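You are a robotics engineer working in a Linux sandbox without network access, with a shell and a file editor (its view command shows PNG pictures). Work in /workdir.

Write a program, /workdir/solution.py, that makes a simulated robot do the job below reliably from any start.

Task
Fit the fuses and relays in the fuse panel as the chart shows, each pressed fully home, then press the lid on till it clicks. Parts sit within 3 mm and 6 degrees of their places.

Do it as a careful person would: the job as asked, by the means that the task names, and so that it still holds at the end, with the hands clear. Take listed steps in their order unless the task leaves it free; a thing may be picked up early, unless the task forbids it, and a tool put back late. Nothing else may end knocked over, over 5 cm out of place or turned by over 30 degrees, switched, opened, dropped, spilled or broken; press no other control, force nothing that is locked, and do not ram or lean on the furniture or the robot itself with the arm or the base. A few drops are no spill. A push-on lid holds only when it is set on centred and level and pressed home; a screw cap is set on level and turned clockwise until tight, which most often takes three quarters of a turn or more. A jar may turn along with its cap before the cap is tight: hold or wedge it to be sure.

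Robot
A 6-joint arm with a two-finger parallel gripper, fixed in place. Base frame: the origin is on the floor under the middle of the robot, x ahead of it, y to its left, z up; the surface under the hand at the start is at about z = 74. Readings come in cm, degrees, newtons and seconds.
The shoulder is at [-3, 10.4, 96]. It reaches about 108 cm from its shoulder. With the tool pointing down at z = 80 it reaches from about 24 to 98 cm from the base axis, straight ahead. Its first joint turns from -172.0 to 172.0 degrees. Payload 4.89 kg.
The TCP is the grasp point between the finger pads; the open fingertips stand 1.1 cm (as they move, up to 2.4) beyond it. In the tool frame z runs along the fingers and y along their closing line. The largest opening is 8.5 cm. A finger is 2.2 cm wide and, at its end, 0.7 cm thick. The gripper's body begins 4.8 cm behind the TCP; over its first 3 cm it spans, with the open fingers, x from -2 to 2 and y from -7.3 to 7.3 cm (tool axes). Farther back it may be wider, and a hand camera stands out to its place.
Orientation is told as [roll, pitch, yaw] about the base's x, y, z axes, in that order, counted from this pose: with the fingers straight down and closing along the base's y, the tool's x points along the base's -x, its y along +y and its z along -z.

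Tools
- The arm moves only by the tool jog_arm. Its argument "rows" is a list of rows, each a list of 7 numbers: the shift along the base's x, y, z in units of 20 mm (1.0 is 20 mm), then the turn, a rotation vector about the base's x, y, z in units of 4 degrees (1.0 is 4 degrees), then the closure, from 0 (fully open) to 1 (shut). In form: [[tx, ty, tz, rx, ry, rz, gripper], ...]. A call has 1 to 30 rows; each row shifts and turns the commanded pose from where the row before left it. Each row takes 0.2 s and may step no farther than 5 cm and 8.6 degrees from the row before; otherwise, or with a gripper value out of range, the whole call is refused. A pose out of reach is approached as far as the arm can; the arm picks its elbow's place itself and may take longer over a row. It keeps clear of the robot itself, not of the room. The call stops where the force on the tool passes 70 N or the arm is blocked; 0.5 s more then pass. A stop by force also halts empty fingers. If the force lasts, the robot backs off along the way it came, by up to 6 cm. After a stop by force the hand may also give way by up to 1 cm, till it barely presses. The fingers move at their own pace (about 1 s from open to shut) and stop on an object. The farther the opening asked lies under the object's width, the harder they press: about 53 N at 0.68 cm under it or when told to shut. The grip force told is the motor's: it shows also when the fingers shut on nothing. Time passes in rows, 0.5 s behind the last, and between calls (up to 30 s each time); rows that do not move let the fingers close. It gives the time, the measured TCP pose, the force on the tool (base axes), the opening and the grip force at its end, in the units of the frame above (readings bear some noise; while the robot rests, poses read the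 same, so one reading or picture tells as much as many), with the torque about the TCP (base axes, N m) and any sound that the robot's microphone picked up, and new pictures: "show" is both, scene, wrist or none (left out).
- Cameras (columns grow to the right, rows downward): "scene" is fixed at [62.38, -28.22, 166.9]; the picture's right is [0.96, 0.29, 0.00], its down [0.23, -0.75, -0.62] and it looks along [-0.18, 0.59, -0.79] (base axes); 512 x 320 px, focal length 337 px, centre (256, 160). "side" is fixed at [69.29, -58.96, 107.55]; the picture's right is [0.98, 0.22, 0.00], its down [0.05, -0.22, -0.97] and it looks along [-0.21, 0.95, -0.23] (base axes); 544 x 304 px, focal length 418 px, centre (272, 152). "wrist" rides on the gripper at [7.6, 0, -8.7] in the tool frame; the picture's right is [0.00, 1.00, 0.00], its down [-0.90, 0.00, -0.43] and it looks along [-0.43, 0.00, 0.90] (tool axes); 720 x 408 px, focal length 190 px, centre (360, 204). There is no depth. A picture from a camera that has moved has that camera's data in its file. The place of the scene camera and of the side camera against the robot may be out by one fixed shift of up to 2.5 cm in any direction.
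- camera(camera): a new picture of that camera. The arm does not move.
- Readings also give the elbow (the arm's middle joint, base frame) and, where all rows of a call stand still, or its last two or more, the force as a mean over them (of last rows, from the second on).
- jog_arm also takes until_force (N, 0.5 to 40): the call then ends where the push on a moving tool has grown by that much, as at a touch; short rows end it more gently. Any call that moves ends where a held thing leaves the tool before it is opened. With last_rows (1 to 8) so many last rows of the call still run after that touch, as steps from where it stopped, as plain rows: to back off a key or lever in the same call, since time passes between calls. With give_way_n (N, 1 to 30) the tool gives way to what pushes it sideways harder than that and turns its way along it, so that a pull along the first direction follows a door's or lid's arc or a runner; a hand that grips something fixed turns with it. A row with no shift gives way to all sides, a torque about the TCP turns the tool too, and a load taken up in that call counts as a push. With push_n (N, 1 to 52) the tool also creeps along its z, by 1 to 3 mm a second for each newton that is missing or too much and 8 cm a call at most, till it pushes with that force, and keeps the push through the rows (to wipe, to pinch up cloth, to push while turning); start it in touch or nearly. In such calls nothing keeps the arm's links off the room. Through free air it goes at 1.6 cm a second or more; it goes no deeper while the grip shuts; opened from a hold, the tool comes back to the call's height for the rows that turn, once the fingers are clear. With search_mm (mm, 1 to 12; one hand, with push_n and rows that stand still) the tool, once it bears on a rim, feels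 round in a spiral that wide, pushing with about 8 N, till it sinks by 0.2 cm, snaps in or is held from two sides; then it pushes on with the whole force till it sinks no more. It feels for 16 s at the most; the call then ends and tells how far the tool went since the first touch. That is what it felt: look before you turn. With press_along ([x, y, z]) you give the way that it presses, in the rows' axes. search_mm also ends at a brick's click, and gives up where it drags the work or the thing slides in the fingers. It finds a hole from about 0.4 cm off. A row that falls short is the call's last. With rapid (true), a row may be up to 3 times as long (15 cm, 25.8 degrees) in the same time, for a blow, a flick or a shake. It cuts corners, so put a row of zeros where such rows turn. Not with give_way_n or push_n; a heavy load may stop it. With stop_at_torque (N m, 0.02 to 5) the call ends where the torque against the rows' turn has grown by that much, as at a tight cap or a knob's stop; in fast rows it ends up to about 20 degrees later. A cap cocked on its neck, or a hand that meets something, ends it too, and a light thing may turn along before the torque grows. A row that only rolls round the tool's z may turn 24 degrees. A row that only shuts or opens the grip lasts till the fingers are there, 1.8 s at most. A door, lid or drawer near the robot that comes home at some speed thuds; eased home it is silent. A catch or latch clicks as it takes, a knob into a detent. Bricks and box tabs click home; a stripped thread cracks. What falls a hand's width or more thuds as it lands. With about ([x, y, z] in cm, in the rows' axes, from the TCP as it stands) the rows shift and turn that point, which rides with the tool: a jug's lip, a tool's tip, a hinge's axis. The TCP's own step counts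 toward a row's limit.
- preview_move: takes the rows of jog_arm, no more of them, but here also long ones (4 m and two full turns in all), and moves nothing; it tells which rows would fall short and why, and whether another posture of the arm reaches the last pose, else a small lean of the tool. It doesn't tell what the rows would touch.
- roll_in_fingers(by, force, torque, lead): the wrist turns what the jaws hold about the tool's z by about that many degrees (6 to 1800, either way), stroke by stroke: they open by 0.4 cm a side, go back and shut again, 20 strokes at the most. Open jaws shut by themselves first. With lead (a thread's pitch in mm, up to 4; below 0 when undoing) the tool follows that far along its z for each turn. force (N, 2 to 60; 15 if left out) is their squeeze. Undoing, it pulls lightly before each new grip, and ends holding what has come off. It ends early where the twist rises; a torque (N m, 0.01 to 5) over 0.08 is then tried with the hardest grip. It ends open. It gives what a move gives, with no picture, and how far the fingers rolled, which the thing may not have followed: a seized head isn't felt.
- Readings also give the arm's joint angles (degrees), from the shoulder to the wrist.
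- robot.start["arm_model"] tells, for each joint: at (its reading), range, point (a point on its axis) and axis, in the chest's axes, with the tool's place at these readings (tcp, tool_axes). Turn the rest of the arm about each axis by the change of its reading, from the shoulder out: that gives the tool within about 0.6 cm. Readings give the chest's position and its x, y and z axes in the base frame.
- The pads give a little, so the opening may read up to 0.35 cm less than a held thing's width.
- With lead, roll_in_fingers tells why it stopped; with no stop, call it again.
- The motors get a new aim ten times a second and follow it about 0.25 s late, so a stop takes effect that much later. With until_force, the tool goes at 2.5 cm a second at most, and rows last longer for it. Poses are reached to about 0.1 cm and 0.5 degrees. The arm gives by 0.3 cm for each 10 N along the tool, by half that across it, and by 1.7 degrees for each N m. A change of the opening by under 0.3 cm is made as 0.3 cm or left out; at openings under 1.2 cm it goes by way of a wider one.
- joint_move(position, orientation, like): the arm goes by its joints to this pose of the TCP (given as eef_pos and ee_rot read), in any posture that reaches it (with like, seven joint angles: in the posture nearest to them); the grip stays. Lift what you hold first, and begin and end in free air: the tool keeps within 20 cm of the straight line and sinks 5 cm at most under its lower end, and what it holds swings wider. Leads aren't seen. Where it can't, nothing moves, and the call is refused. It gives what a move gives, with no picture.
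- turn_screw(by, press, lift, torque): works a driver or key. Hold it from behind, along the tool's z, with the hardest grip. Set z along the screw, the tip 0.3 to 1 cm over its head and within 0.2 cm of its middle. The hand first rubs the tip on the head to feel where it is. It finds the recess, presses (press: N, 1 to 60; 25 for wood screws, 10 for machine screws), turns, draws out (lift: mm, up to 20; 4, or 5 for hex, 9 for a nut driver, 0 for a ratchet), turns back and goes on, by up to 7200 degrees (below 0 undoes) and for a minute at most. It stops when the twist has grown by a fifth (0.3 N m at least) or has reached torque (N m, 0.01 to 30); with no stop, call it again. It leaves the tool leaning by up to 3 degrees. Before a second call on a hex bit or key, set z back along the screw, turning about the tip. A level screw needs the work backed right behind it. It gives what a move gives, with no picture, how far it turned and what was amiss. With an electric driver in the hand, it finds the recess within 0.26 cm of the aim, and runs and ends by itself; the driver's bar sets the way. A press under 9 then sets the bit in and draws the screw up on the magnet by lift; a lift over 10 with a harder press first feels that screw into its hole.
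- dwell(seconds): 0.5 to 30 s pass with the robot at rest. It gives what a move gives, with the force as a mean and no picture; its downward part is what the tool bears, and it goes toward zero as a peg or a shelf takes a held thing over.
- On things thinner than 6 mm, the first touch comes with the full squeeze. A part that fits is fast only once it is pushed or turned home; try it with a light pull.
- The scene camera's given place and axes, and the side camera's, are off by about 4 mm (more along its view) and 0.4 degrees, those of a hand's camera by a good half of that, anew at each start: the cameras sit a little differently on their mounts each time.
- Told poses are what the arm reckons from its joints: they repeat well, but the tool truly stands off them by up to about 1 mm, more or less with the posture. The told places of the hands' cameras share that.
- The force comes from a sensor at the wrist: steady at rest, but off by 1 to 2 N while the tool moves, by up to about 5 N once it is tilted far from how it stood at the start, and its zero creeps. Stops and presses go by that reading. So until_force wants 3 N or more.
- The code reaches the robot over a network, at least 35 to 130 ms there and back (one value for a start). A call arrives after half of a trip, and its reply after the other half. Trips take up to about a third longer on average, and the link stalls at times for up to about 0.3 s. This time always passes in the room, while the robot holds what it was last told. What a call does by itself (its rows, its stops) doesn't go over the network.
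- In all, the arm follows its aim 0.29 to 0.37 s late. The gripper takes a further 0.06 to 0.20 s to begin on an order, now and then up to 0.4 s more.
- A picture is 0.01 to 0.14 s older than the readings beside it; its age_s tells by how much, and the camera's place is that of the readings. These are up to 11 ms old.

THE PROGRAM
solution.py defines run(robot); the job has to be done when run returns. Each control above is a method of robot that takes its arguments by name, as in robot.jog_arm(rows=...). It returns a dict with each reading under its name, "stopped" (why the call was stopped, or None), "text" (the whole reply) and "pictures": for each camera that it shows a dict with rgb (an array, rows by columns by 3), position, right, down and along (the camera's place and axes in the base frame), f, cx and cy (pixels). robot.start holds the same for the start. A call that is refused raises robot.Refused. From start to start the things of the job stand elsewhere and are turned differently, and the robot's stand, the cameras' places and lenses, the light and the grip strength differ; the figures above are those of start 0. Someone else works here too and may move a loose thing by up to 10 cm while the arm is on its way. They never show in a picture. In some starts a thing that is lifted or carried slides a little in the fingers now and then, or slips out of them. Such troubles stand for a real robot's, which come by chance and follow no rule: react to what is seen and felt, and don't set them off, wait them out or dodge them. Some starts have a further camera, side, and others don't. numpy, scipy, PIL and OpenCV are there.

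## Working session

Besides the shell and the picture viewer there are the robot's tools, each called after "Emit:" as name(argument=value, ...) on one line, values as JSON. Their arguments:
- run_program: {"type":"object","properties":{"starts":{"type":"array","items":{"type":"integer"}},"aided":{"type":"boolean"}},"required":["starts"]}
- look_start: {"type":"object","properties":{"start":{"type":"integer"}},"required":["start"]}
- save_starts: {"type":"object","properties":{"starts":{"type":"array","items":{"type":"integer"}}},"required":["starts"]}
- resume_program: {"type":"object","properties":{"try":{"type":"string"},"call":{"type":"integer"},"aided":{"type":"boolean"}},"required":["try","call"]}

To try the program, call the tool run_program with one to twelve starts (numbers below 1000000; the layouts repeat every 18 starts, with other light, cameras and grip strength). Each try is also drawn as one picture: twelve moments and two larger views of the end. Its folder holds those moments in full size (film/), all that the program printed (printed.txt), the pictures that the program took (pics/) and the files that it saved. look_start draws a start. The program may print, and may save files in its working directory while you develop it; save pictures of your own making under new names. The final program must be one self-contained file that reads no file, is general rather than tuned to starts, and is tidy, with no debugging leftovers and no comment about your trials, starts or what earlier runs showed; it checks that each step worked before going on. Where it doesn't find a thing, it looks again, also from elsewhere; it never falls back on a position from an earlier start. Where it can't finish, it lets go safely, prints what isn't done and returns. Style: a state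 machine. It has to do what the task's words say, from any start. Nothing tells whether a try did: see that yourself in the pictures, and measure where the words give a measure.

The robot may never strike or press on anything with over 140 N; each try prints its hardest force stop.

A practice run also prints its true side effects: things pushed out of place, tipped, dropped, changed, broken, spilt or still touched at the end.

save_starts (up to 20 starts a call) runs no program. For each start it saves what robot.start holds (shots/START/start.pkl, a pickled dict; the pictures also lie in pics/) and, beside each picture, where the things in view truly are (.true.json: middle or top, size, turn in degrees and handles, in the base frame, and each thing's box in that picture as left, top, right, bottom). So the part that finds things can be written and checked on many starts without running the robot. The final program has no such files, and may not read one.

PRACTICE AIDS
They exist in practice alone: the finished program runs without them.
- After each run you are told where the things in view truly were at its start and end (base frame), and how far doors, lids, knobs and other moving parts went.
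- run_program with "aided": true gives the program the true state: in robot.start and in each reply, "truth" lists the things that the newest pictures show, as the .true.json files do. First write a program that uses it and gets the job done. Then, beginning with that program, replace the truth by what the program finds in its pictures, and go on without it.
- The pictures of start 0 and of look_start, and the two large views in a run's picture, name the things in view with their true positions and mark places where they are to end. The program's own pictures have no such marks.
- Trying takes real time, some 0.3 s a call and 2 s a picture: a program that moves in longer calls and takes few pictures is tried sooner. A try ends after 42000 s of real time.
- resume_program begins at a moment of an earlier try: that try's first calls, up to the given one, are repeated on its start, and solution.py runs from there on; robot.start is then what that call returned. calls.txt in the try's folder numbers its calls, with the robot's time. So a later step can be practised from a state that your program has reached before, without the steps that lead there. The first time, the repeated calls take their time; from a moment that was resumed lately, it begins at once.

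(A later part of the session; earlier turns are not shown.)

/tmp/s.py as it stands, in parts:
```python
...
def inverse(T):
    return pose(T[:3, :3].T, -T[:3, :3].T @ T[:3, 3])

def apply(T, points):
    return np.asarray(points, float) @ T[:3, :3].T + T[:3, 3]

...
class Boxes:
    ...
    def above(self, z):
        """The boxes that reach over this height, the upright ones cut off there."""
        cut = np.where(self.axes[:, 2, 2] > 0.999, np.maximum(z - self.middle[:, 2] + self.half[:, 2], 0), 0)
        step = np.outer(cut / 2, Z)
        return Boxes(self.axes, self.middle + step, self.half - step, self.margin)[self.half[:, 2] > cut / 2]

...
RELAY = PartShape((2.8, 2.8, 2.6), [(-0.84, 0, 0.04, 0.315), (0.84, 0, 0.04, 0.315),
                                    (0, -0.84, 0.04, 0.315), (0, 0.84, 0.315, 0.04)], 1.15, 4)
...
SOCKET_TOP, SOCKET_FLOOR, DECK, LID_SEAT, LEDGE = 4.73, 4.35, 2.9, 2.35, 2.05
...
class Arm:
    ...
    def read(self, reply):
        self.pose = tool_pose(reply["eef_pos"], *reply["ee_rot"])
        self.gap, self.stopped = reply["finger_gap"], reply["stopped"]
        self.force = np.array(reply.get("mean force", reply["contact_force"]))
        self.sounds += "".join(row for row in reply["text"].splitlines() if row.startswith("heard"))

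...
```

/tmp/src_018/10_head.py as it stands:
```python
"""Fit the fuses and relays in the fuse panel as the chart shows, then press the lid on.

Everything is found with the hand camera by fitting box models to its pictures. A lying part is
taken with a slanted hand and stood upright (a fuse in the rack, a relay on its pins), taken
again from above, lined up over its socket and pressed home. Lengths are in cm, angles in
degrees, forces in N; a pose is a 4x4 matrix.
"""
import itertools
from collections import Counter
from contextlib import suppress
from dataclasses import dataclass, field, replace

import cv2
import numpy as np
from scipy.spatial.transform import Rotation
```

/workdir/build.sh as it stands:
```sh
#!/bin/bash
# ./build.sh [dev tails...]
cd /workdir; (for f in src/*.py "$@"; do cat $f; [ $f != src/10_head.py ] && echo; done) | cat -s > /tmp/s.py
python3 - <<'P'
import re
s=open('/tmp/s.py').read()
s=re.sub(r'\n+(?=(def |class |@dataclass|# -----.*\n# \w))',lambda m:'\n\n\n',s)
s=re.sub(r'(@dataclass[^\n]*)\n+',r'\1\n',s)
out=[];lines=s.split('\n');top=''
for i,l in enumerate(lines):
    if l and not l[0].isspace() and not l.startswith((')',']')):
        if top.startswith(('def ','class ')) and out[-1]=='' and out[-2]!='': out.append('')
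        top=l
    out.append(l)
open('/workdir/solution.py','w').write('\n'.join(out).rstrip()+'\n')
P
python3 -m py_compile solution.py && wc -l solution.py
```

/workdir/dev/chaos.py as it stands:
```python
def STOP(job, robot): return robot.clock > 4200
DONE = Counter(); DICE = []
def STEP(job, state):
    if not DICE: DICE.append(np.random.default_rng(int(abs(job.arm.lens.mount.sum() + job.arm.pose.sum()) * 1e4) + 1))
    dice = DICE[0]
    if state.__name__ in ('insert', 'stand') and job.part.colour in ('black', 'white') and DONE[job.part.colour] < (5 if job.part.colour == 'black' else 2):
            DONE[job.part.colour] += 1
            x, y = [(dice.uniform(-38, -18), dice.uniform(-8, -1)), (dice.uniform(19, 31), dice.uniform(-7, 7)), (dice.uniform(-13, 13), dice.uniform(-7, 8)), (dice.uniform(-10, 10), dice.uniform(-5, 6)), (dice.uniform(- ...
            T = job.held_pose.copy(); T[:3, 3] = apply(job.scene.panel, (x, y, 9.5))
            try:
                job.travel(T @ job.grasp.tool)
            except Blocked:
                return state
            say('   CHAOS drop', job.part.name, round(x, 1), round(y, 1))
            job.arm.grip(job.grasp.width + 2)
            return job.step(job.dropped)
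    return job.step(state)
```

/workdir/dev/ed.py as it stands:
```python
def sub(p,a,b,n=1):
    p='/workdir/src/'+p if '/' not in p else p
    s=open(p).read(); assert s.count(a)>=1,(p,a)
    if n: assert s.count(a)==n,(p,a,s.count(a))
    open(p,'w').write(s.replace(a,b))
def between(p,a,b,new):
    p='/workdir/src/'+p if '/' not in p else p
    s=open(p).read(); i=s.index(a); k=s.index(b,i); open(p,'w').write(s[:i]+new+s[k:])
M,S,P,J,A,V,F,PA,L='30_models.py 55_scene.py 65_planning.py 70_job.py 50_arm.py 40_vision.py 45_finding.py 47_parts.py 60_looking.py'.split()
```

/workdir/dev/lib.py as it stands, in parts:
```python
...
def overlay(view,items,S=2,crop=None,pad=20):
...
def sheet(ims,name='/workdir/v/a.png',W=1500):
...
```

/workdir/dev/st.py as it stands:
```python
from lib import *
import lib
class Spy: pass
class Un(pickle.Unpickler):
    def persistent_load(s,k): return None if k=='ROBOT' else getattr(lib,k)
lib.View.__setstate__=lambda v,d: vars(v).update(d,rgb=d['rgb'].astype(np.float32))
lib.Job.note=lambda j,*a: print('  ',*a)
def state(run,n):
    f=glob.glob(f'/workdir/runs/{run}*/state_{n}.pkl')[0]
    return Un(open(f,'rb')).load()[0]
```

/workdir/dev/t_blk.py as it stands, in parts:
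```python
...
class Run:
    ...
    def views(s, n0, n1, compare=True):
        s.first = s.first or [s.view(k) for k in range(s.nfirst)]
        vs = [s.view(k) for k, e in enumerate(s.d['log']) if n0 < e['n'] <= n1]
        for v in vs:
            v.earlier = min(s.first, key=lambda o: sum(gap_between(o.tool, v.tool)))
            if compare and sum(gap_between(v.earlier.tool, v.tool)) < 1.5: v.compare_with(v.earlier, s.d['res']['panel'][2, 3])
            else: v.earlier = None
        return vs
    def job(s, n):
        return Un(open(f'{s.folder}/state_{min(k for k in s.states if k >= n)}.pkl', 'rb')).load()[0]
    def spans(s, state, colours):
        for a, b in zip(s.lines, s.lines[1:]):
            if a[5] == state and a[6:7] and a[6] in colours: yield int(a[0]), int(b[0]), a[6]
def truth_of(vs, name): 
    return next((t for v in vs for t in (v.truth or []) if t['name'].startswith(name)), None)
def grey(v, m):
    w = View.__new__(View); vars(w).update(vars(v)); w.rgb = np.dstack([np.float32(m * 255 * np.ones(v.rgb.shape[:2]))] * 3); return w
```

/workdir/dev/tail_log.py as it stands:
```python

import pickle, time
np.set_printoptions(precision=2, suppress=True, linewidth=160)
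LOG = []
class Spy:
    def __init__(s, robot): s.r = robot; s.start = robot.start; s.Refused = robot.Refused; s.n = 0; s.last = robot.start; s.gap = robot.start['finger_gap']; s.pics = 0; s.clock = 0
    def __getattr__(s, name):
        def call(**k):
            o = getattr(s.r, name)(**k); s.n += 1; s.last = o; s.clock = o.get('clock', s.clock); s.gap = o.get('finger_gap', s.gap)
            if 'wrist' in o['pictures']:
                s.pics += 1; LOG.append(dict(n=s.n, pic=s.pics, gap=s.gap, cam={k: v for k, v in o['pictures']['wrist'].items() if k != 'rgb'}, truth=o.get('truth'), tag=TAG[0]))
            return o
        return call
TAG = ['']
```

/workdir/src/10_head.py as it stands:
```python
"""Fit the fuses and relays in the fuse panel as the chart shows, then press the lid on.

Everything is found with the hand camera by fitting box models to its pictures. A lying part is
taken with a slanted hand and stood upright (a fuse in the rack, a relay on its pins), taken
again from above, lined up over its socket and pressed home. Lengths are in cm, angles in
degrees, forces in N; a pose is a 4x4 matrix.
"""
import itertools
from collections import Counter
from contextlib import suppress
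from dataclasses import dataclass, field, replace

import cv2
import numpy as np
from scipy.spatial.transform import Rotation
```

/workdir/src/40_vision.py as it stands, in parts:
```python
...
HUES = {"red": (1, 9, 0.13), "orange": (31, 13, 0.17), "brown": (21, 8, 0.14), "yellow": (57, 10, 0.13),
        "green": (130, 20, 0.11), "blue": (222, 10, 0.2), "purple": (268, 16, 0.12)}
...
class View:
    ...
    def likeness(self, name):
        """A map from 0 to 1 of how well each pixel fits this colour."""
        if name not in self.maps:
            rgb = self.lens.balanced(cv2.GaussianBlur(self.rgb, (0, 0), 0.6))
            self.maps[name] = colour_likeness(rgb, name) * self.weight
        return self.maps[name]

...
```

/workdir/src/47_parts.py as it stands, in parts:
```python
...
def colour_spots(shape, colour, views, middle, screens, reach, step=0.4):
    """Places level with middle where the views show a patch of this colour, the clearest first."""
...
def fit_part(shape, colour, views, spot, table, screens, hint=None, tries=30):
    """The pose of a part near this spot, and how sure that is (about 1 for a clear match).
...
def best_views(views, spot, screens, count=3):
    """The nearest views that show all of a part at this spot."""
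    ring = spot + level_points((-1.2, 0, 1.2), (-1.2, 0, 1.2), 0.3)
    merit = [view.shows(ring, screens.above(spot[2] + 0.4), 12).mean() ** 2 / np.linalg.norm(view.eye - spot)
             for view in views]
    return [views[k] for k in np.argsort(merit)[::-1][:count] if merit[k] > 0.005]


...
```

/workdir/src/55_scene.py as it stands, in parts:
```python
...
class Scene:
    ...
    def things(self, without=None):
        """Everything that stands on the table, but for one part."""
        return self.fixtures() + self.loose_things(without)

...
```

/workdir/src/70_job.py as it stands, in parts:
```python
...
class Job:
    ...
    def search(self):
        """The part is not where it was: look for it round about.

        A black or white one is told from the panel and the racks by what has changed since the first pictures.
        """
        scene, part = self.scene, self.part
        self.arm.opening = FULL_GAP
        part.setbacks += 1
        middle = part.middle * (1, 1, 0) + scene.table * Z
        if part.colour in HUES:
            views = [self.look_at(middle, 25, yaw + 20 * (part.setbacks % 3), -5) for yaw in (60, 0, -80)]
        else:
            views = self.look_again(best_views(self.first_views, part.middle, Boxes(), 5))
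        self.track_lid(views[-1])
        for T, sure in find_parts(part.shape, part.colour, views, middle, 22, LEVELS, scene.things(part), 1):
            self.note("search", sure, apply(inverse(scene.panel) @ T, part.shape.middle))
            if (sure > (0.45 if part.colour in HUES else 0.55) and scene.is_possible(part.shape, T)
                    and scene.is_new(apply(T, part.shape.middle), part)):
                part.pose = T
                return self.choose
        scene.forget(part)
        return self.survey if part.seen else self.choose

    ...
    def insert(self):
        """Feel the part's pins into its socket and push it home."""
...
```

```bash
cd /workdir/dev; sort /tmp/lost.txt; export OMP_NUM_THREADS=1; python3 t_close.py black
```

```text
019_start53 375 white [-10.3   0.6   6.2] 90 | real  | near 0.83 e3.7 [-10   0   6] | far  14
019_start53 399 white [-21.1 -15.    1.4] 90 | real 0.74 e0.0 [-21 -15   1] | near  | far 0.32 e16.7 [-33  -5   3] 9
019_start53 693 black [29.5  4.2  3.2] 90 | real 0.97 e0.0 [30  4  3] | near  | far 0.23 e21.8 [33 25  2] 3
019_start53 727 black [23.4  4.9  3.2] 90 | real 0.99 e0.0 [24  5  3] | near  | far 0.28 e15.9 [11  5  4] 47
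019_start53 878 black [-20.3 -13.1   1.4] 90 | real 0.95 e0.1 [-21 -13   1] | near  | far 0.37 e25.5 [-25 -37   2] 3
019_start53 921 black None None | real  | near  | far 0.86 e99.0 [ 35 -14   1] 5
019_start53 972 black [-25.  -16.5   1.9] 180 | real 0.86 e0.1 [-25 -16   1] | near  | far -0.01 e11.3 [-33 -14   1] 3
019_start54 1034 white [-7.5 -2.3  7.7] 104 | real 0.85 e0.1 [-7 -3  7] | near  | far 0.44 e6.1 [-6 -3  5] 51
019_start54 1059 white [ 9.6 14.4  1.4] 90 | real  | near 0.59 e1.1 [10 15  1] | far -0.02 e21.9 [-3 -3  4] 9
019_start54 565 black [-1.7 -1.5  6.3] 47 | real 0.53 e0.6 [-2 -2  7] | near  | far 0.44 e5.5 [ 2 -3  5] 100
019_start54 580 black [-1.7 -1.5  6.3] 47 | real 0.55 e0.3 [-1 -2  7] | near 0.38 e4.9 [-4 -3  5] | far 0.45 e5.7 [ 2 -3  5] 99
019_start55 124 black [ 20.8 -15.9   1.4] 90 | real  | near 0.50 e3.7 [ 20 -16   2] | far 0.19 e22.8 [ 6 -3  4] 50
019_start55 149 black [-20.9   7.1   1.9] 180 | real 0.77 e0.0 [-21   7   1] | near  | far 0.27 e20.5 [-8 -3  5] 64
019_start55 191 black [ 7.1 -4.6  6.2] 90 | real 0.78 e0.1 [ 7 -5  6] | near 0.48 e4.4 [ 8 -3  5] | far 0.18 e12.6 [0 4 5] 66
019_start55 757 white None None | real  | near  | far 0.69 e99.0 [-16  11   1] 16
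019_start55 786 white [  4.8 -14.2   1.4] 90 | real 0.80 e0.1 [  4 -14   1] | near  | far  1
019_start55 812 white [-11.1  14.5   1.4] 90 | real 0.60 e0.0 [-11  15   1] | near  | far 0.33 e17.0 [-3  3  6] 41
019_start56 106 white [8.2 1.  6. ] 80 | real 0.87 e0.1 [8 1 6] | near 0.51 e2.6 [8 1 6] | far 0.27 e13.6 [-4  3  7] 32
019_start56 1553 black [2.2 0.8 5.8] 90 | real 0.78 e0.1 [3 1 6] | near 0.49 e3.2 [1 1 5] | far 0.43 e16.8 [-12  -3   5] 89
019_start56 1580 white [20.1 12.4  1.4] 90 | real 0.73 e0.0 [21 12  1] | near  | far  1
019_start56 526 black [1.5 0.8 5.8] 90 | real 0.78 e0.1 [2 1 6] | near 0.51 e3.8 [0 1 4] | far 0.33 e6.8 [6 0 5] 109
019_start57 128 black [-16.8  14.    1.4] 90 | real 0.95 e0.0 [-17  15   1] | near  | far -0.01 e23.6 [-19  -6   2] 2
019_start57 171 black [  4.1 -15.7   1.4] 90 | real 0.70 e0.2 [  3 -15   1] | near  | far 0.28 e21.0 [-14  -3   1] 63
019_start57 197 black [ 4.  19.1  1.4] 90 | real 0.84 e0.0 [ 5 19  1] | near  | far 0.10 e26.3 [29 26  1] 5
019_start57 679 white [-16.2  -2.1   1.8] 101 | real 0.75 e0.1 [-16  -2   2] | near 0.29 e2.2 [-17  -1   1] | far 0.29 e23.5 [-30  15   7] 34
019_start57 950 black None None | real  | near  | far 0.85 e99.0 [-28 -13   1] 5
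019_start57 992 black [-28.1   5.7   1.4] 90 | real 0.89 e0.1 [-29   6   1] | near  | far 0.17 e16.6 [-20  -6   3] 5
019_start58 1015 black [14.7 -9.5  1.4] 90 | real 0.98 e0.1 [15 -9  1] | near  | far 0.16 e25.9 [ 28 -31   2] 4
019_start58 1110 white [29.2 -4.9  3.2] 90 | real 0.78 e0.1 [29 -5  3] | near 0.41 e4.8 [32 -6  2] | far  8
019_start58 1174 black [-6.1  3.5  6.3] 31 | real 0.99 e0.1 [-6  4  7] | near  | far 0.48 e7.2 [0 4 6] 111
019_start58 1199 black [-28.  -10.4   1.4] 90 | real 0.97 e0.0 [-28 -11   1] | near  | far 0.12 e6.5 [-33 -13   1] 5
019_start58 262 black [1.7 0.2 6.2] 90 | real 0.84 e0.0 [2 1 6] | near 0.52 e4.9 [1 1 4] | far 0.30 e10.6 [-7 -3  5] 79
019_start58 738 white [-41.9 -18.6   1.4] 90 | real 0.70 e0.1 [-42 -18   1] | near  | far 0.27 e21.3 [-47   2   2] 20
019_start58 991 black [33.5  6.2  1.4] 90 | real 0.96 e0.1 [34  6  1] | near  | far 0.25 e28.7 [ 32 -19   2] 5
015_start17 black relay [ 0.87  0.77 70.13  0.  ]
89 sure [0.77 0.88 0.93 0.97] err [0.09 0.17 0.87]
```

View /workdir/v/a.png

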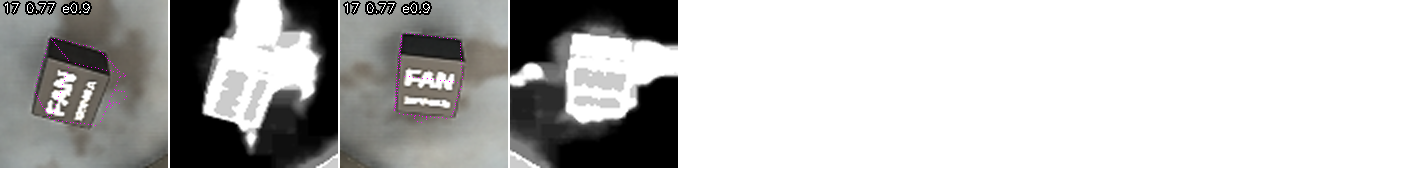

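```bash
cd /workdir/dev; cat > /tmp/b4.py <<'E'
import sys; sys.path.insert(0,'/workdir/dev')
from t_blk import *
ims=[]
for name,n0,col in (('019_start55',124,'black'),('019_start57',171,'black'),('019_start53',375,'white')):
  R=Run(name); n1=[b for a,b,c in R.spans('search',(col,)) if a==n0][0]
  vs=R.views(n0,n1); t=truth_of(vs,col); c=np.array(t['centre']); job=R.job(n1); sc=job.scene; P=inverse(sc.panel); screens=sc.things(job.part)
  m=np.r_[c[:2],sc.table]+(2.1,-1.3,0)
  sp=colour_spots(RELAY,col,vs,m+(c[2]-m[2]>4)*SOCKET_TOP*Z,screens.above(m[2]+(c[2]-m[2]>4)*6.7),22); print(apply(P,c),apply(P,sp)[:3])
  for s in sp[:1]:
    near=best_views(vs,s,screens)
    for tries in (30,10):
        T,u=fit_part(RELAY,col,near,s,sc.table,screens,tries=tries); print(len(near),apply(P@T,RELAY.middle),u)
    for v in near: ims+=[overlay(v,[(RELAY,T,(255,0,255))],3,c,40),overlay(grey(v,v.likeness(col)),[],3,c,40)]
sheet(ims)
E
OMP_NUM_THREADS=1 python3 /tmp/b4.py
```

```text
[ 20.76 -15.9    1.36] [[ 21.46 -17.03   1.94]
 [ 32.21 -19.31   1.94]
 [ 13.83 -17.31   1.94]]
1 [ 20.42 -16.23   2.43] 0.5026196631109423
1 [ 20.42 -16.23   2.43] 0.5026196631109423
[  4.09 -15.73   1.37] [[  3.38 -16.02   1.96]
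 [ 29.69 -17.4    1.95]
 [ 17.8  -14.58   1.95]]
3 [  3.44 -15.45   1.39] 0.7004782628216583
3 [  3.44 -15.46   1.39] 0.7036242711086387
[-10.32   0.59   6.17] [[-10.17   0.59   6.69]]
3 [-9.77  0.33  6.18] 0.8477318566866519
3 [-9.77  0.33  6.18] 0.8477318566866519
```

View /workdir/v/a.png

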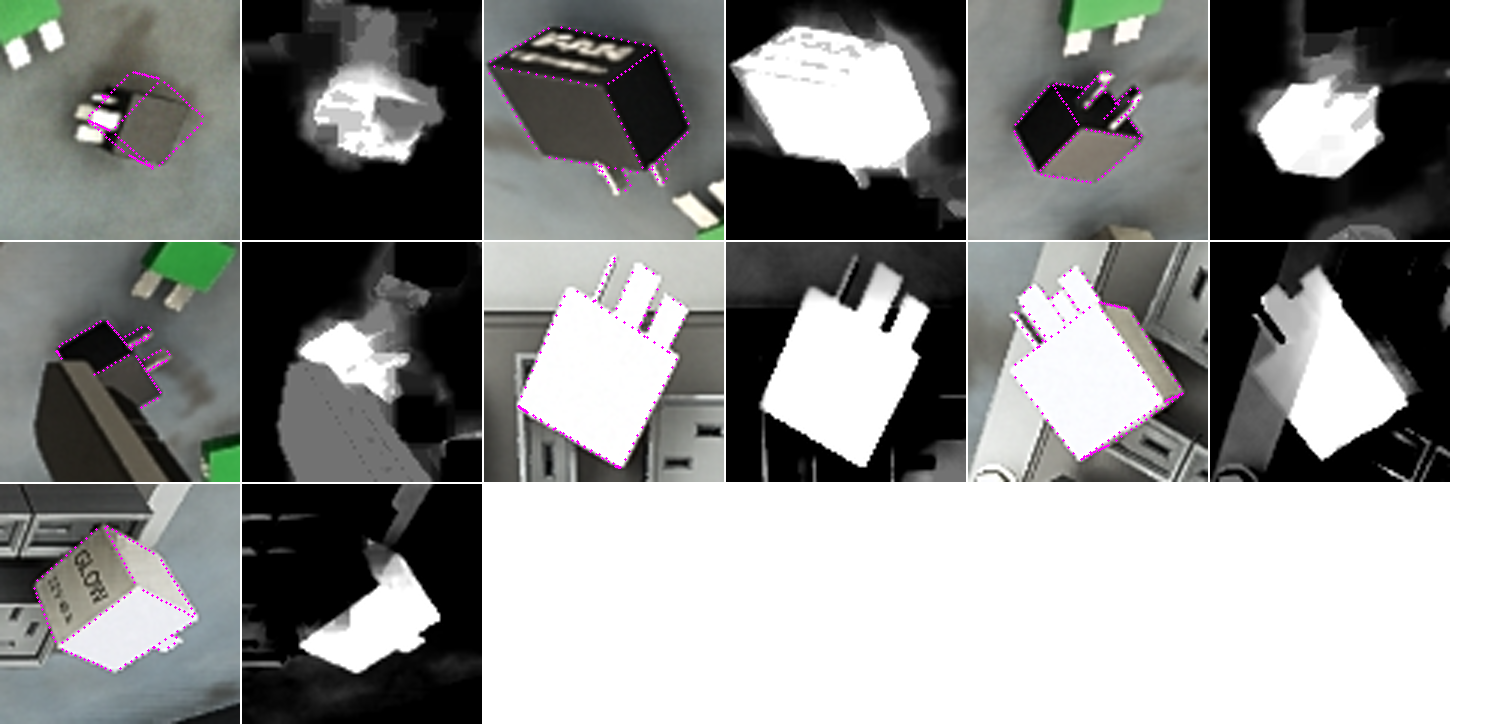

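```bash
cd /workdir/dev; python3 - <<'E'
from ed import *
sub(J,"(0.45 if part.colour in HUES else 0.55)","(0.45 if part.colour in HUES else 0.5)")
E
export OMP_NUM_THREADS=1; timeout 575 python3 t_sv.py '016_start*,017_start*' black,white
```

```text
016_start19 black [0.49 [-53 -26]] | white [0.51 [  1 -41]]
016_start22 black [0.40 [-53 -26]] | white [0.38 [-19  38]]
016_start24 white [0.41 [-27 -37]]
016_start25 black [0.50 [-53 -25]] | white [0.52 [-11 -36]] [0.44 [ 40 -59]]
016_start27 
016_start28 black [0.52 [-53 -26]] | white [0.40 [  0 -40]]
016_start30 black [0.46 [-53 -26]]
016_start32 black [0.44 [-53 -25]]
016_start37 black [0.49 [-53 -26]] | white [0.46 [ 15 -49]] [0.38 [  2 -40]]
016_start39 white [0.65 [ -4 -51]] [0.40 [-50  37]]
016_start44 white [0.47 [ 16 -62]] [0.37 [-13 -40]] [0.36 [-33 -40]]
016_start62 black [0.48 [-53 -26]] | white [0.70 [ -2 -50]] [0.58 [-10 -39]] [0.51 [  2 -45]]
017_start28 black [0.52 [-53 -26]] | white [0.69 [ -4 -51]] [0.36 [  1 -41]]
017_start32 black [0.43 [-53 -25]]
017_start33 white [0.42 [ -2 -37]]
017_start34 black [0.50 [-53 -27]] | white [0.44 [  0 -42]]
017_start35 black [0.50 [-53 -26]]
017_start38 black [0.53 [-53 -26]] | white [0.44 [ -3 -38]] [0.40 [ 12 -44]]
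017_start40 black [0.49 [-53 -26]] | white [0.38 [ -3 -35]]
017_start41 black [0.46 [-53 -25]]
017_start42 black [0.54 [-52 -27]] | white [0.71 [-27 -37]]
017_start43 black [0.50 [-53 -26]] | white [0.59 [-10 -36]]
017_start45 black [0.43 [-53 -26]] | white [0.49 [ 15 -52]] [0.45 [ 15 -50]]
017_start46 black [0.48 [-52 -26]] | white [0.52 [-46 -40]]
black true [0.78 0.83 0.9 ] false [0.23 0.49 0.54]
white true [0.66 0.7  0.79] false [0.28 0.51 0.71]
```

```bash
cd /workdir; sed -i 's/robot.clock > 4200/robot.clock > 6000/' dev/chaos.py; python3 - <<'E'
s=open('/workdir/dev/chaos.py').read()
s=s.replace("(5 if job.part.colour == 'black' else 2)","(4 if job.part.colour == 'black' else 2)")
open('/workdir/dev/chaos.py','w').write(s)
E
./build.sh dev/tail_log.py dev/tail_run.py dev/chaos.py
```

```text
2375 solution.py
```

Emit:
run_program(starts=[47,54,55,56,59,60,61,63], aided=true)

```text
start 47: the program ran to its end; ended at 2967 s after 1047 calls; force stops 0; side effects: none; picture: runs/020_start47/film.png
truly, at the start (base frame, cm): black relay middle [61.1, 56.8, 75.4], turned 116.0 degrees; brown relay middle [32.7, 41.3, 75.4], turned 25.0 degrees; purple relay middle [32.3, 49.3, 75.4], turned -149.0 degrees; white relay middle [52.7, 39.5, 76.0], turned 109.0 degrees; orange fuse middle [71.6, -0.2, 74.4], turned 25.0 degrees; green fuse middle [52.1, 27.8, 74.4], turned -128.0 degrees; blue fuse middle [78.6, 36.5, 74.4], turned -102.0 degrees; yellow fuse middle [85.5, 26.3, 74.5], turned 19.0 degrees; red fuse middle [84.2, 33.2, 74.4], turned -78.0 degrees; green fuse middle [105.1, 17.3, 74.4], turned 62.0 degrees; yellow fuse middle [102.5, 6.3, 74.4], turned 127.0 degrees; red fuse middle [95.6, 16.0, 74.5], turned 40.0 degrees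; yellow fuse middle [63.6, 17.8, 74.4], turned 163.0 degrees; orange fuse middle [72.2, 43.1, 74.4], turned 117.0 degrees; green fuse middle [92.1, 21.4, 74.7], turned -171.0 degrees; blue fuse middle [79.9, -1.8, 74.4], turned 154.0 degrees
truly, at the end (base frame, cm): black relay middle [64.0, 40.8, 79.1], turned -45.0 degrees; brown relay middle [67.8, 37.0, 79.1], turned -45.0 degrees; purple relay middle [71.7, 33.2, 79.2], turned -45.0 degrees; white relay middle [75.4, 29.4, 79.1], turned -45.0 degrees; orange fuse middle [60.1, 38.2, 78.9], turned -45.0 degrees; green fuse middle [67.7, 25.5, 78.9], turned -45.0 degrees; blue fuse middle [70.3, 22.9, 78.9], turned -45.0 degrees; yellow fuse middle [57.5, 35.6, 78.9], turned -45.0 degrees; red fuse middle [60.1, 33.1, 78.9], turned -45.0 degrees; green fuse middle [72.8, 25.5, 78.9], turned -45.0 degrees; yellow fuse middle [67.8, 30.5, 78.9], turned -45.0 degrees; red fuse middle [70.3, 28.0, 78.9], turned -45.0 degrees; yellow fuse middle [62.7, 30.5, 78.9], turned -45.0 degrees; orange fuse middle [65.2, 28.0, 78.9], turned -45.0 degrees; green fuse middle [62.7, 35.6, 78.9], turned -45.0 degrees; blue fuse middle [65.2, 33.1, 78.9], turned -45.0 degrees
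All fuses and relays are in their sockets and the lid is on.
calls 1047 pics 237 wall 3724 cpu 771

start 54: the program ran to its end; ended at 3937 s after 1362 calls; force stops 0; side effects: none; picture: runs/020_start54/film.png
truly, at the start (base frame, cm): black relay middle [17.3, 53.8, 75.4], turned 133.0 degrees; brown relay middle [35.3, 46.4, 75.7], turned -135.0 degrees; purple relay middle [26.9, 41.4, 75.4], turned 84.0 degrees; white relay middle [20.1, 70.4, 75.4], turned 176.0 degrees; orange fuse middle [54.1, 53.8, 74.4], turned 18.0 degrees; green fuse middle [80.8, 25.1, 74.7], turned 104.0 degrees; blue fuse middle [41.7, 16.0, 74.4], turned 151.0 degrees; yellow fuse middle [51.4, 17.0, 74.4], turned -61.0 degrees; red fuse middle [88.2, 26.2, 74.4], turned 39.0 degrees; green fuse middle [43.4, 35.6, 74.4], turned 18.0 degrees; yellow fuse middle [77.8, 30.9, 74.4], turned -134.0 degrees; red fuse middle [63.8, 29.1, 74.8], turned 45.0 degrees; yellow fuse middle [71.2, 32.5, 74.5], turned -132.0 degrees; orange fuse middle [66.4, 13.2, 74.7], turned 9.0 degrees; green fuse middle [79.2, 12.6, 74.4], turned -103.0 degrees; blue fuse middle [80.2, 9.6, 74.4], turned 77.0 degrees
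truly, at the end (base frame, cm): black relay middle [49.8, 47.9, 79.1], turned -45.0 degrees; brown relay middle [53.7, 44.1, 79.1], turned -45.0 degrees; purple relay middle [57.4, 40.2, 79.2], turned -45.0 degrees; white relay middle [61.3, 36.4, 79.1], turned -45.0 degrees; orange fuse middle [51.0, 35.1, 78.9], turned 135.0 degrees; green fuse middle [48.5, 42.7, 78.9], turned 135.0 degrees; blue fuse middle [56.2, 30.0, 78.9], turned 135.0 degrees; yellow fuse middle [53.6, 37.6, 78.9], turned 135.0 degrees; red fuse middle [56.2, 35.1, 78.9], turned 135.0 degrees; green fuse middle [53.6, 32.5, 78.9], turned -45.0 degrees; yellow fuse middle [48.5, 37.6, 78.9], turned 135.0 degrees; orange fuse middle [46.0, 45.3, 78.9], turned -45.0 degrees; blue fuse middle [51.1, 40.2, 78.9], turned 135.0 degrees; fuse panel lid middle [53.0, 39.6, 79.9], turned -45.0 degrees; chart middle [73.2, 59.7, 87.3], turned -55.0 degrees
All fuses and relays are in their sockets and the lid is on.
calls 1362 pics 394 wall 5939 cpu 1903

start 55: the program ran to its end; ended at 2933 s after 1123 calls; force stops 0; side effects: none; picture: runs/020_start55/film.png
truly, at the start (base frame, cm): black relay middle [52.8, 47.2, 75.4], turned -5.0 degrees; brown relay middle [35.4, 21.7, 75.4], turned -78.0 degrees; purple relay middle [25.5, 55.7, 75.7], turned 105.0 degrees; white relay middle [30.5, 29.6, 75.4], turned 134.0 degrees; orange fuse middle [81.0, 22.5, 74.4], turned -148.0 degrees; green fuse middle [60.3, -3.3, 74.4], turned -16.0 degrees; blue fuse middle [78.4, 19.3, 74.8], turned -137.0 degrees; yellow fuse middle [87.8, 18.4, 74.4], turned 126.0 degrees; red fuse middle [67.5, -2.0, 74.4], turned -81.0 degrees; green fuse middle [84.0, 5.2, 74.4],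 turned -46.0 degrees; yellow fuse middle [66.5, 16.9, 74.7], turned 31.0 degrees; red fuse middle [42.7, 25.8, 74.4], turned 168.0 degrees; yellow fuse middle [74.8, 28.8, 74.4], turned -131.0 degrees; orange fuse middle [51.6, 5.3, 74.4], turned 38.0 degrees; green fuse middle [55.7, 14.0, 74.4], turned -85.0 degrees; blue fuse middle [46.6, 18.2, 74.4], turned 44.0 degrees
truly, at the end (base frame, cm): black relay middle [53.4, 37.3, 79.1], turned -45.0 degrees; brown relay middle [57.2, 33.5, 79.2], turned -45.0 degrees; purple relay middle [61.0, 29.7, 79.1], turned -45.0 degrees; white relay middle [64.8, 25.8, 79.1], turned -45.0 degrees; orange fuse middle [54.6, 24.5, 78.9], turned -45.0 degrees; green fuse middle [52.1, 32.1, 78.9], turned 135.0 degrees; blue fuse middle [54.6, 29.6, 78.9], turned 135.0 degrees; yellow fuse middle [57.1, 27.0, 78.9], turned -45.0 degrees; red fuse middle [59.7, 24.5, 78.9], turned 135.0 degrees; green fuse middle [62.2, 21.9, 78.9], turned -45.0 degrees; yellow fuse middle [47.0, 32.1, 78.9], turned 135.0 degrees; red fuse middle [49.5, 29.5, 78.9], turned -45.0 degrees; yellow fuse middle [52.0, 27.0, 78.9], turned -45.0 degrees; orange fuse middle [49.5, 34.6, 78.9], turned 135.0 degrees; green fuse middle [57.1, 21.9, 78.9], turned 135.0 degrees; blue fuse middle [59.7, 19.4, 78.9], turned 135.0 degrees
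All fuses and relays are in their sockets and the lid is on.
calls 1123 pics 272 wall 2950 cpu 419

start 56: the program ran to its end; ended at 2807 s after 1023 calls; force stops 0; side effects: none; picture: runs/020_start56/film.png
truly, at the start (base frame, cm): black relay middle [60.1, 59.9, 75.4], turned 33.0 degrees; brown relay middle [27.4, 46.9, 75.4], turned -61.0 degrees; purple relay middle [46.0, 30.0, 75.4], turned 176.0 degrees; white relay middle [43.5, 51.9, 76.1], turned -9.0 degrees; orange fuse middle [77.0, 40.1, 74.4], turned 120.0 degrees; green fuse middle [71.9, 46.5, 74.4], turned 126.0 degrees; blue fuse middle [91.7, 28.7, 74.4], turned 75.0 degrees; yellow fuse middle [64.0, 16.0, 74.4], turned 106.0 degrees; red fuse middle [62.3, 53.1, 74.4], turned 53.0 degrees; green fuse middle [60.2, 10.9, 74.4], turned -145.0 degrees; yellow fuse middle [45.3, 22.2, 74.4], turned 118.0 degrees; red fuse middle [55.7, 26.0, 74.4], turned 56.0 degrees; yellow fuse middle [75.5, 8.2, 74.4], turned 125.0 degrees; orange fuse middle [88.5, 16.6, 74.4], turned 158.0 degrees; green fuse middle [84.8, 32.8, 74.4], turned -136.0 degrees; blue fuse middle [73.6, 14.9, 74.7], turned -15.0 degrees
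truly, at the end (base frame, cm): black relay middle [53.4, 51.4, 79.2], turned -45.0 degrees; brown relay middle [57.2, 47.6, 79.1], turned -45.0 degrees; purple relay middle [61.0, 43.7, 79.2], turned -45.0 degrees; white relay middle [64.8, 40.0, 79.1], turned -45.0 degrees; orange fuse middle [54.6, 38.6, 78.9], turned 135.0 degrees; green fuse middle [57.1, 36.1, 78.9], turned 135.0 degrees; blue fuse middle [54.6, 43.7, 78.9], turned 135.0 degrees; yellow fuse middle [47.0, 46.2, 78.9], turned 135.0 degrees; green fuse middle [62.2, 36.1, 78.9], turned 135.0 degrees; yellow fuse middle [52.1, 41.1, 78.9], turned 135.0 degrees; red fuse middle [59.7, 38.6, 78.9], turned 135.0 degrees; yellow fuse middle [57.1, 41.2, 78.9], turned -45.0 degrees; orange fuse middle [49.5, 48.8, 78.9], turned -45.0 degrees; green fuse middle [52.1, 46.2, 78.9], turned 135.0 degrees; blue fuse middle [59.7, 33.5, 78.9], turned -45.0 degrees; fuse panel lid middle [56.6, 43.1, 79.9], turned -45.0 degrees
All fuses and relays are in their sockets and the lid is on.
calls 1023 pics 239 wall 3448 cpu 755

start 59: the program ran to its end; ended at 3537 s after 1223 calls; force stops 0; side effects: none; picture: runs/020_start59/film.png
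truly, at the start (base frame, cm): black relay middle [45.8, 19.5, 75.4], turned 8.0 degrees; brown relay middle [27.0, 27.6, 75.4], turned -63.0 degrees; purple relay middle [50.6, 42.8, 75.4], turned 62.0 degrees; white relay middle [35.1, 29.3, 75.4], turned 44.0 degrees; orange fuse middle [77.3, 25.1, 74.4], turned -99.0 degrees; green fuse middle [82.8, 19.4, 74.4], turned -136.0 degrees; blue fuse middle [87.5, 14.6, 74.4], turned 71.0 degrees; yellow fuse middle [68.7, -2.1, 74.4], turned -35.0 degrees; red fuse middle [61.8, 5.3, 74.4], turned -176.0 degrees; green fuse middle [51.6, 17.4, 74.4], turned -33.0 degrees; yellow fuse middle [74.6, 31.1, 74.4], turned -72.0 degrees; red fuse middle [69.3, 13.0, 75.1], turned -143.0 degrees; yellow fuse middle [75.2, -9.8, 74.4], turned 80.0 degrees; orange fuse middle [63.6, 39.5, 74.4], turned -132.0 degrees; green fuse middle [92.7, 12.7, 74.4], turned 143.0 degrees; blue fuse middle [68.9, 36.5, 74.4], turned 177.0 degrees
truly, at the end (base frame, cm): black relay middle [56.9, 33.7, 79.1], turned -45.0 degrees; brown relay middle [60.8, 30.0, 79.2], turned -45.0 degrees; purple relay middle [64.6, 26.1, 79.2], turned -45.0 degrees; white relay middle [68.4, 22.3, 79.1], turned -45.0 degrees; orange fuse middle [58.1, 20.9, 78.9], turned -45.0 degrees; green fuse middle [55.6, 28.6, 78.9], turned -45.0 degrees; blue fuse middle [58.1, 26.0, 78.9], turned -45.0 degrees; yellow fuse middle [55.6, 23.5, 78.9], turned -45.0 degrees; red fuse middle [63.2, 20.9, 78.9], turned 135.0 degrees; green fuse middle [60.7, 18.4, 78.9], turned 135.0 degrees; yellow fuse middle [50.5, 28.6, 78.9], turned 135.0 degrees; red fuse middle [53.0, 26.0, 78.9], turned -45.0 degrees; yellow fuse middle [60.7, 23.5, 78.9], turned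 135.0 degrees; orange fuse middle [53.1, 31.1, 78.9], turned -45.0 degrees; green fuse middle [65.8, 18.4, 78.9], turned 135.0 degrees; blue fuse middle [63.2, 15.8, 78.9], turned 135.0 degrees
All fuses and relays are in their sockets and the lid is on.
calls 1223 pics 329 wall 5052 cpu 1243

start 60: the program ran to its end; ended at 3556 s after 1330 calls; force stops 0; side effects: none; picture: runs/020_start60/film.png
truly, at the start (base frame, cm): black relay middle [46.1, 33.1, 75.4], turned -177.0 degrees; brown relay middle [50.1, 21.2, 75.4], turned 58.0 degrees; purple relay middle [25.5, 41.6, 75.4], turned 138.0 degrees; white relay middle [33.7, 34.1, 75.4], turned 45.0 degrees; orange fuse middle [65.9, 12.0, 74.4], turned -61.0 degrees; green fuse middle [92.6, 12.5, 74.8], turned 137.0 degrees; blue fuse middle [102.2, 6.7, 74.4], turned 164.0 degrees; yellow fuse middle [70.6, 40.4, 74.4], turned -93.0 degrees; red fuse middle [85.3, 24.2, 74.4], turned 158.0 degrees; green fuse middle [93.9, -0.6, 74.4], turned 119.0 degrees; yellow fuse middle [59.6, 16.6, 74.4], turned 38.0 degrees; red fuse middle [75.5, 5.8, 74.8], turned 45.0 degrees; yellow fuse middle [71.2, 0.3, 74.4], turned 85.0 degrees; orange fuse middle [80.9, 28.5, 74.4], turned 57.0 degrees; green fuse middle [85.9, 19.8, 74.4], turned -133.0 degrees; blue fuse middle [89.0, -4.1, 74.4], turned 120.0 degrees
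truly, at the end (base frame, cm): black relay middle [64.0, 33.7, 79.1], turned -45.0 degrees; brown relay middle [67.8, 29.9, 79.2], turned -45.0 degrees; purple relay middle [71.6, 26.1, 79.1], turned -45.0 degrees; white relay middle [75.5, 22.3, 79.1], turned -45.0 degrees; orange fuse middle [65.2, 20.9, 78.9], turned -45.0 degrees; green fuse middle [62.7, 28.6, 78.9], turned -45.0 degrees; blue fuse middle [65.2, 26.0, 78.9], turned 135.0 degrees; yellow fuse middle [62.7, 23.5, 78.9], turned -45.0 degrees; red fuse middle [60.1, 26.0, 78.9], turned -45.0 degrees; green fuse middle [72.9, 18.4, 78.9], turned -45.0 degrees; yellow fuse middle [57.6, 28.6, 78.9], turned -45.0 degrees; red fuse middle [70.3, 20.9, 78.9], turned -45.0 degrees; yellow fuse middle [67.8, 23.5, 78.9], turned -45.0 degrees; orange fuse middle [60.1, 31.1, 78.9], turned 135.0 degrees; green fuse middle [67.8, 18.4, 78.9], turned -45.0 degrees; blue fuse middle [70.3, 15.8, 78.9], turned -45.0 degrees
All fuses and relays are in their sockets and the lid is on.
calls 1330 pics 320 wall 4007 cpu 773

start 61: the program ran to its end; ended at 3278 s after 1125 calls; force stops 0; side effects: none; picture: runs/020_start61/film.png
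truly, at the start (base frame, cm): black relay middle [21.8, 36.9, 75.4], turned -86.0 degrees; brown relay middle [48.6, 51.7, 75.4], turned 128.0 degrees; purple relay middle [37.9, 31.7, 75.4], turned 96.0 degrees; white relay middle [57.7, 50.6, 75.4], turned -68.0 degrees; orange fuse middle [51.1, 17.5, 74.4], turned 150.0 degrees; green fuse middle [69.3, 41.0, 74.4], turned -75.0 degrees; blue fuse middle [84.2, 26.1, 74.4], turned -115.0 degrees; yellow fuse middle [48.3, 29.3, 74.4], turned 156.0 degrees; red fuse middle [73.8, 36.6, 74.4], turned 44.0 degrees; green fuse middle [88.7, 21.0, 74.4], turned -118.0 degrees; yellow fuse middle [54.4, 23.0, 74.4], turned -34.0 degrees; red fuse middle [88.9, 9.1, 74.4], turned -56.0 degrees; yellow fuse middle [62.2, 12.2, 74.4], turned -162.0 degrees; orange fuse middle [65.6, 5.6, 74.4], turned 170.0 degrees; green fuse middle [71.2, 34.9, 74.4], turned -56.0 degrees; blue fuse middle [98.4, 15.2, 74.4], turned -90.0 degrees
truly, at the end (base frame, cm): black relay middle [57.0, 40.8, 79.2], turned -45.0 degrees; brown relay middle [60.7, 36.9, 79.2], turned -45.0 degrees; purple relay middle [64.6, 33.2, 79.1], turned -45.0 degrees; white relay middle [68.4, 29.4, 79.2], turned -45.0 degrees; orange fuse middle [58.1, 28.0, 78.9], turned 135.0 degrees; green fuse middle [55.6, 35.6, 78.9], turned 135.0 degrees; blue fuse middle [63.2, 22.9, 78.9], turned 135.0 degrees; yellow fuse middle [50.5, 35.6, 78.9], turned -45.0 degrees; red fuse middle [53.0, 33.1, 78.9], turned 135.0 degrees; green fuse middle [65.8, 25.4, 78.9], turned -45.0 degrees; yellow fuse middle [55.6, 30.6, 78.9], turned 135.0 degrees; red fuse middle [63.2, 28.0, 78.9], turned 135.0 degrees; yellow fuse middle [60.7, 30.5, 78.9], turned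 -45.0 degrees; orange fuse middle [53.0, 38.2, 78.9], turned 135.0 degrees; blue fuse middle [58.1, 33.1, 78.9], turned -45.0 degrees; fuse panel lid middle [60.1, 32.5, 79.9], turned -45.0 degrees
All fuses and relays are in their sockets and the lid is on.
calls 1125 pics 292 wall 4662 cpu 1310

start 63: the program ran to its end; ended at 3736 s after 1229 calls; force stops 0; side effects: none; picture: runs/020_start63/film.png
truly, at the start (base frame, cm): black relay middle [35.4, 20.6, 75.4], turned -156.0 degrees; brown relay middle [24.9, 69.1, 75.4], turned 68.0 degrees; purple relay middle [29.0, 34.6, 75.4], turned -113.0 degrees; white relay middle [23.3, 43.5, 75.4], turned 153.0 degrees; orange fuse middle [48.1, 7.9, 74.4], turned -20.0 degrees; green fuse middle [76.1, -1.7, 74.4], turned -70.0 degrees; blue fuse middle [67.7, 34.7, 74.4], turned 0.0 degrees; yellow fuse middle [55.6, 3.4, 74.4], turned -33.0 degrees; red fuse middle [42.0, 23.4, 74.4], turned 106.0 degrees; green fuse middle [75.7, 27.1, 74.4], turned -122.0 degrees; yellow fuse middle [45.6, 14.2, 74.4], turned -177.0 degrees; red fuse middle [66.1, 21.5, 74.4], turned -147.0 degrees; yellow fuse middle [80.3, 12.1, 74.4], turned 130.0 degrees; orange fuse middle [58.6, 45.2, 74.4], turned 56.0 degrees; green fuse middle [37.9, 29.9, 74.4], turned 103.0 degrees; blue fuse middle [82.7, 22.9, 74.4], turned -53.0 degrees
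truly, at the end (base frame, cm): black relay middle [49.8, 40.8, 79.2], turned -45.0 degrees; brown relay middle [53.7, 37.0, 79.1], turned -45.0 degrees; purple relay middle [57.5, 33.2, 79.1], turned -45.0 degrees; white relay middle [61.3, 29.4, 79.1], turned -45.0 degrees; orange fuse middle [46.0, 38.2, 78.9], turned 135.0 degrees; green fuse middle [58.7, 25.5, 78.9], turned 135.0 degrees; blue fuse middle [56.2, 22.9, 78.9], turned 135.0 degrees; yellow fuse middle [48.5, 30.5, 78.9], turned -45.0 degrees; red fuse middle [56.2, 28.0, 78.9], turned -45.0 degrees; green fuse middle [48.5, 35.6, 78.9], turned 135.0 degrees; yellow fuse middle [43.4, 35.7, 78.9], turned 135.0 degrees; red fuse middle [45.9, 33.1, 78.9], turned 135.0 degrees; yellow fuse middle [53.6, 30.6, 78.9], turned 135.0 degrees; orange fuse middle [51.1, 28.0, 78.9], turned -45.0 degrees; green fuse middle [53.6, 25.4, 78.9], turned -45.0 degrees; blue fuse middle [51.1, 33.1, 78.9], turned -45.0 degrees
All fuses and relays are in their sockets and the lid is on.
calls 1229 pics 324 wall 5325 cpu 1358
```

```bash
cd /workdir && python3 dev/sum.py 020 2>&1 | cut -c1-220 | head -120; cat build.sh; wc -l src/*.py
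```

```text
020_start47 read_chart:2 survey:1 inspect:51 take:51 lay:12 stand:20 insert:18 confirm:17 search:5 drag:1 pressed:2 check_panel:2 find_lid:1 set_lid:1 {'white relay': (1, 4), 'black relay': (4, 8)}
020_start54 read_chart:2 survey:7 inspect:62 take:56 lay:12 stand:23 insert:17 confirm:19 pressed:2 search:12 check_panel:3 find_lid:1 set_lid:1 {'white relay': (2, 6), 'black relay': (2, 6)}
020_start55 read_chart:2 survey:1 inspect:54 take:54 lay:11 !stopped in row 4: the:2 dropped:5 search:11 stand:25 insert:18 confirm:16 !stopped in row 7: the:1 !stopped in row 5: the:1 !stopped in row 14: the:1 pressed:1
020_start56 read_chart:2 survey:1 inspect:50 take:50 lay:11 stand:22 insert:17 confirm:16 search:6 pressed:1 check_panel:1 find_lid:1 set_lid:1 {'white relay': (2, 6), 'black relay': (4, 9)}
020_start59 read_chart:2 survey:2 inspect:63 take:56 lay:13 stand:23 insert:17 confirm:16 !stopped in row 13: the:1 dropped:3 search:15 !stopped in row 20: the:1 !stopped in row 17: the:1 check_panel:1 find_lid:1 set_lid
020_start60 read_chart:2 survey:1 inspect:68 take:67 lay:18 stand:25 insert:20 confirm:16 !stopped in row 6: the:1 dropped:6 search:13 !stopped in row 21: the:1 !stopped in row 8: the:1 !stopped in row 30: the:1 pressed:
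020_start61 read_chart:2 survey:2 inspect:56 take:52 lay:10 stand:22 insert:16 confirm:17 search:10 pressed:2 drag:1 check_panel:2 find_lid:1 set_lid:1 {'white relay': (2, 6), 'black relay': (12, 6)}
020_start63 read_chart:2 survey:2 inspect:65 take:62 lay:11 stand:23 insert:17 confirm:16 pressed:1 search:9 !the arm fell short:1 check_panel:1 find_lid:1 set_lid:1 {'black relay': (6, 4), 'white relay': (2, 6)}
#!/bin/bash
# ./build.sh [dev tails...]
cd /workdir; (for f in src/*.py "$@"; do cat $f; [ $f != src/10_head.py ] && echo; done) | cat -s > /tmp/s.py
python3 - <<'P'
import re
s=open('/tmp/s.py').read()
s=re.sub(r'\n+(?=(def |class |@dataclass|# -----.*\n# \w))',lambda m:'\n\n\n',s)
s=re.sub(r'(@dataclass[^\n]*)\n+',r'\1\n',s)
out=[];lines=s.split('\n');top=''
for i,l in enumerate(lines):
    if l and not l[0].isspace() and not l.startswith((')',']')):
        if top.startswith(('def ','class ')) and out[-1]=='' and out[-2]!='': out.append('')
        top=l
    out.append(l)
open('/workdir/solution.py','w').write('\n'.join(out).rstrip()+'\n')
P
python3 -m py_compile solution.py && wc -l solution.py
    16 src/10_head.py
   161 src/20_geometry.py
   140 src/30_models.py
   315 src/40_vision.py
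   126 src/45_finding.py
   245 src/47_parts.py
   204 src/50_arm.py
    95 src/55_scene.py
    30 src/60_looking.py
   229 src/65_planning.py
   689 src/70_job.py
  2250 total
```

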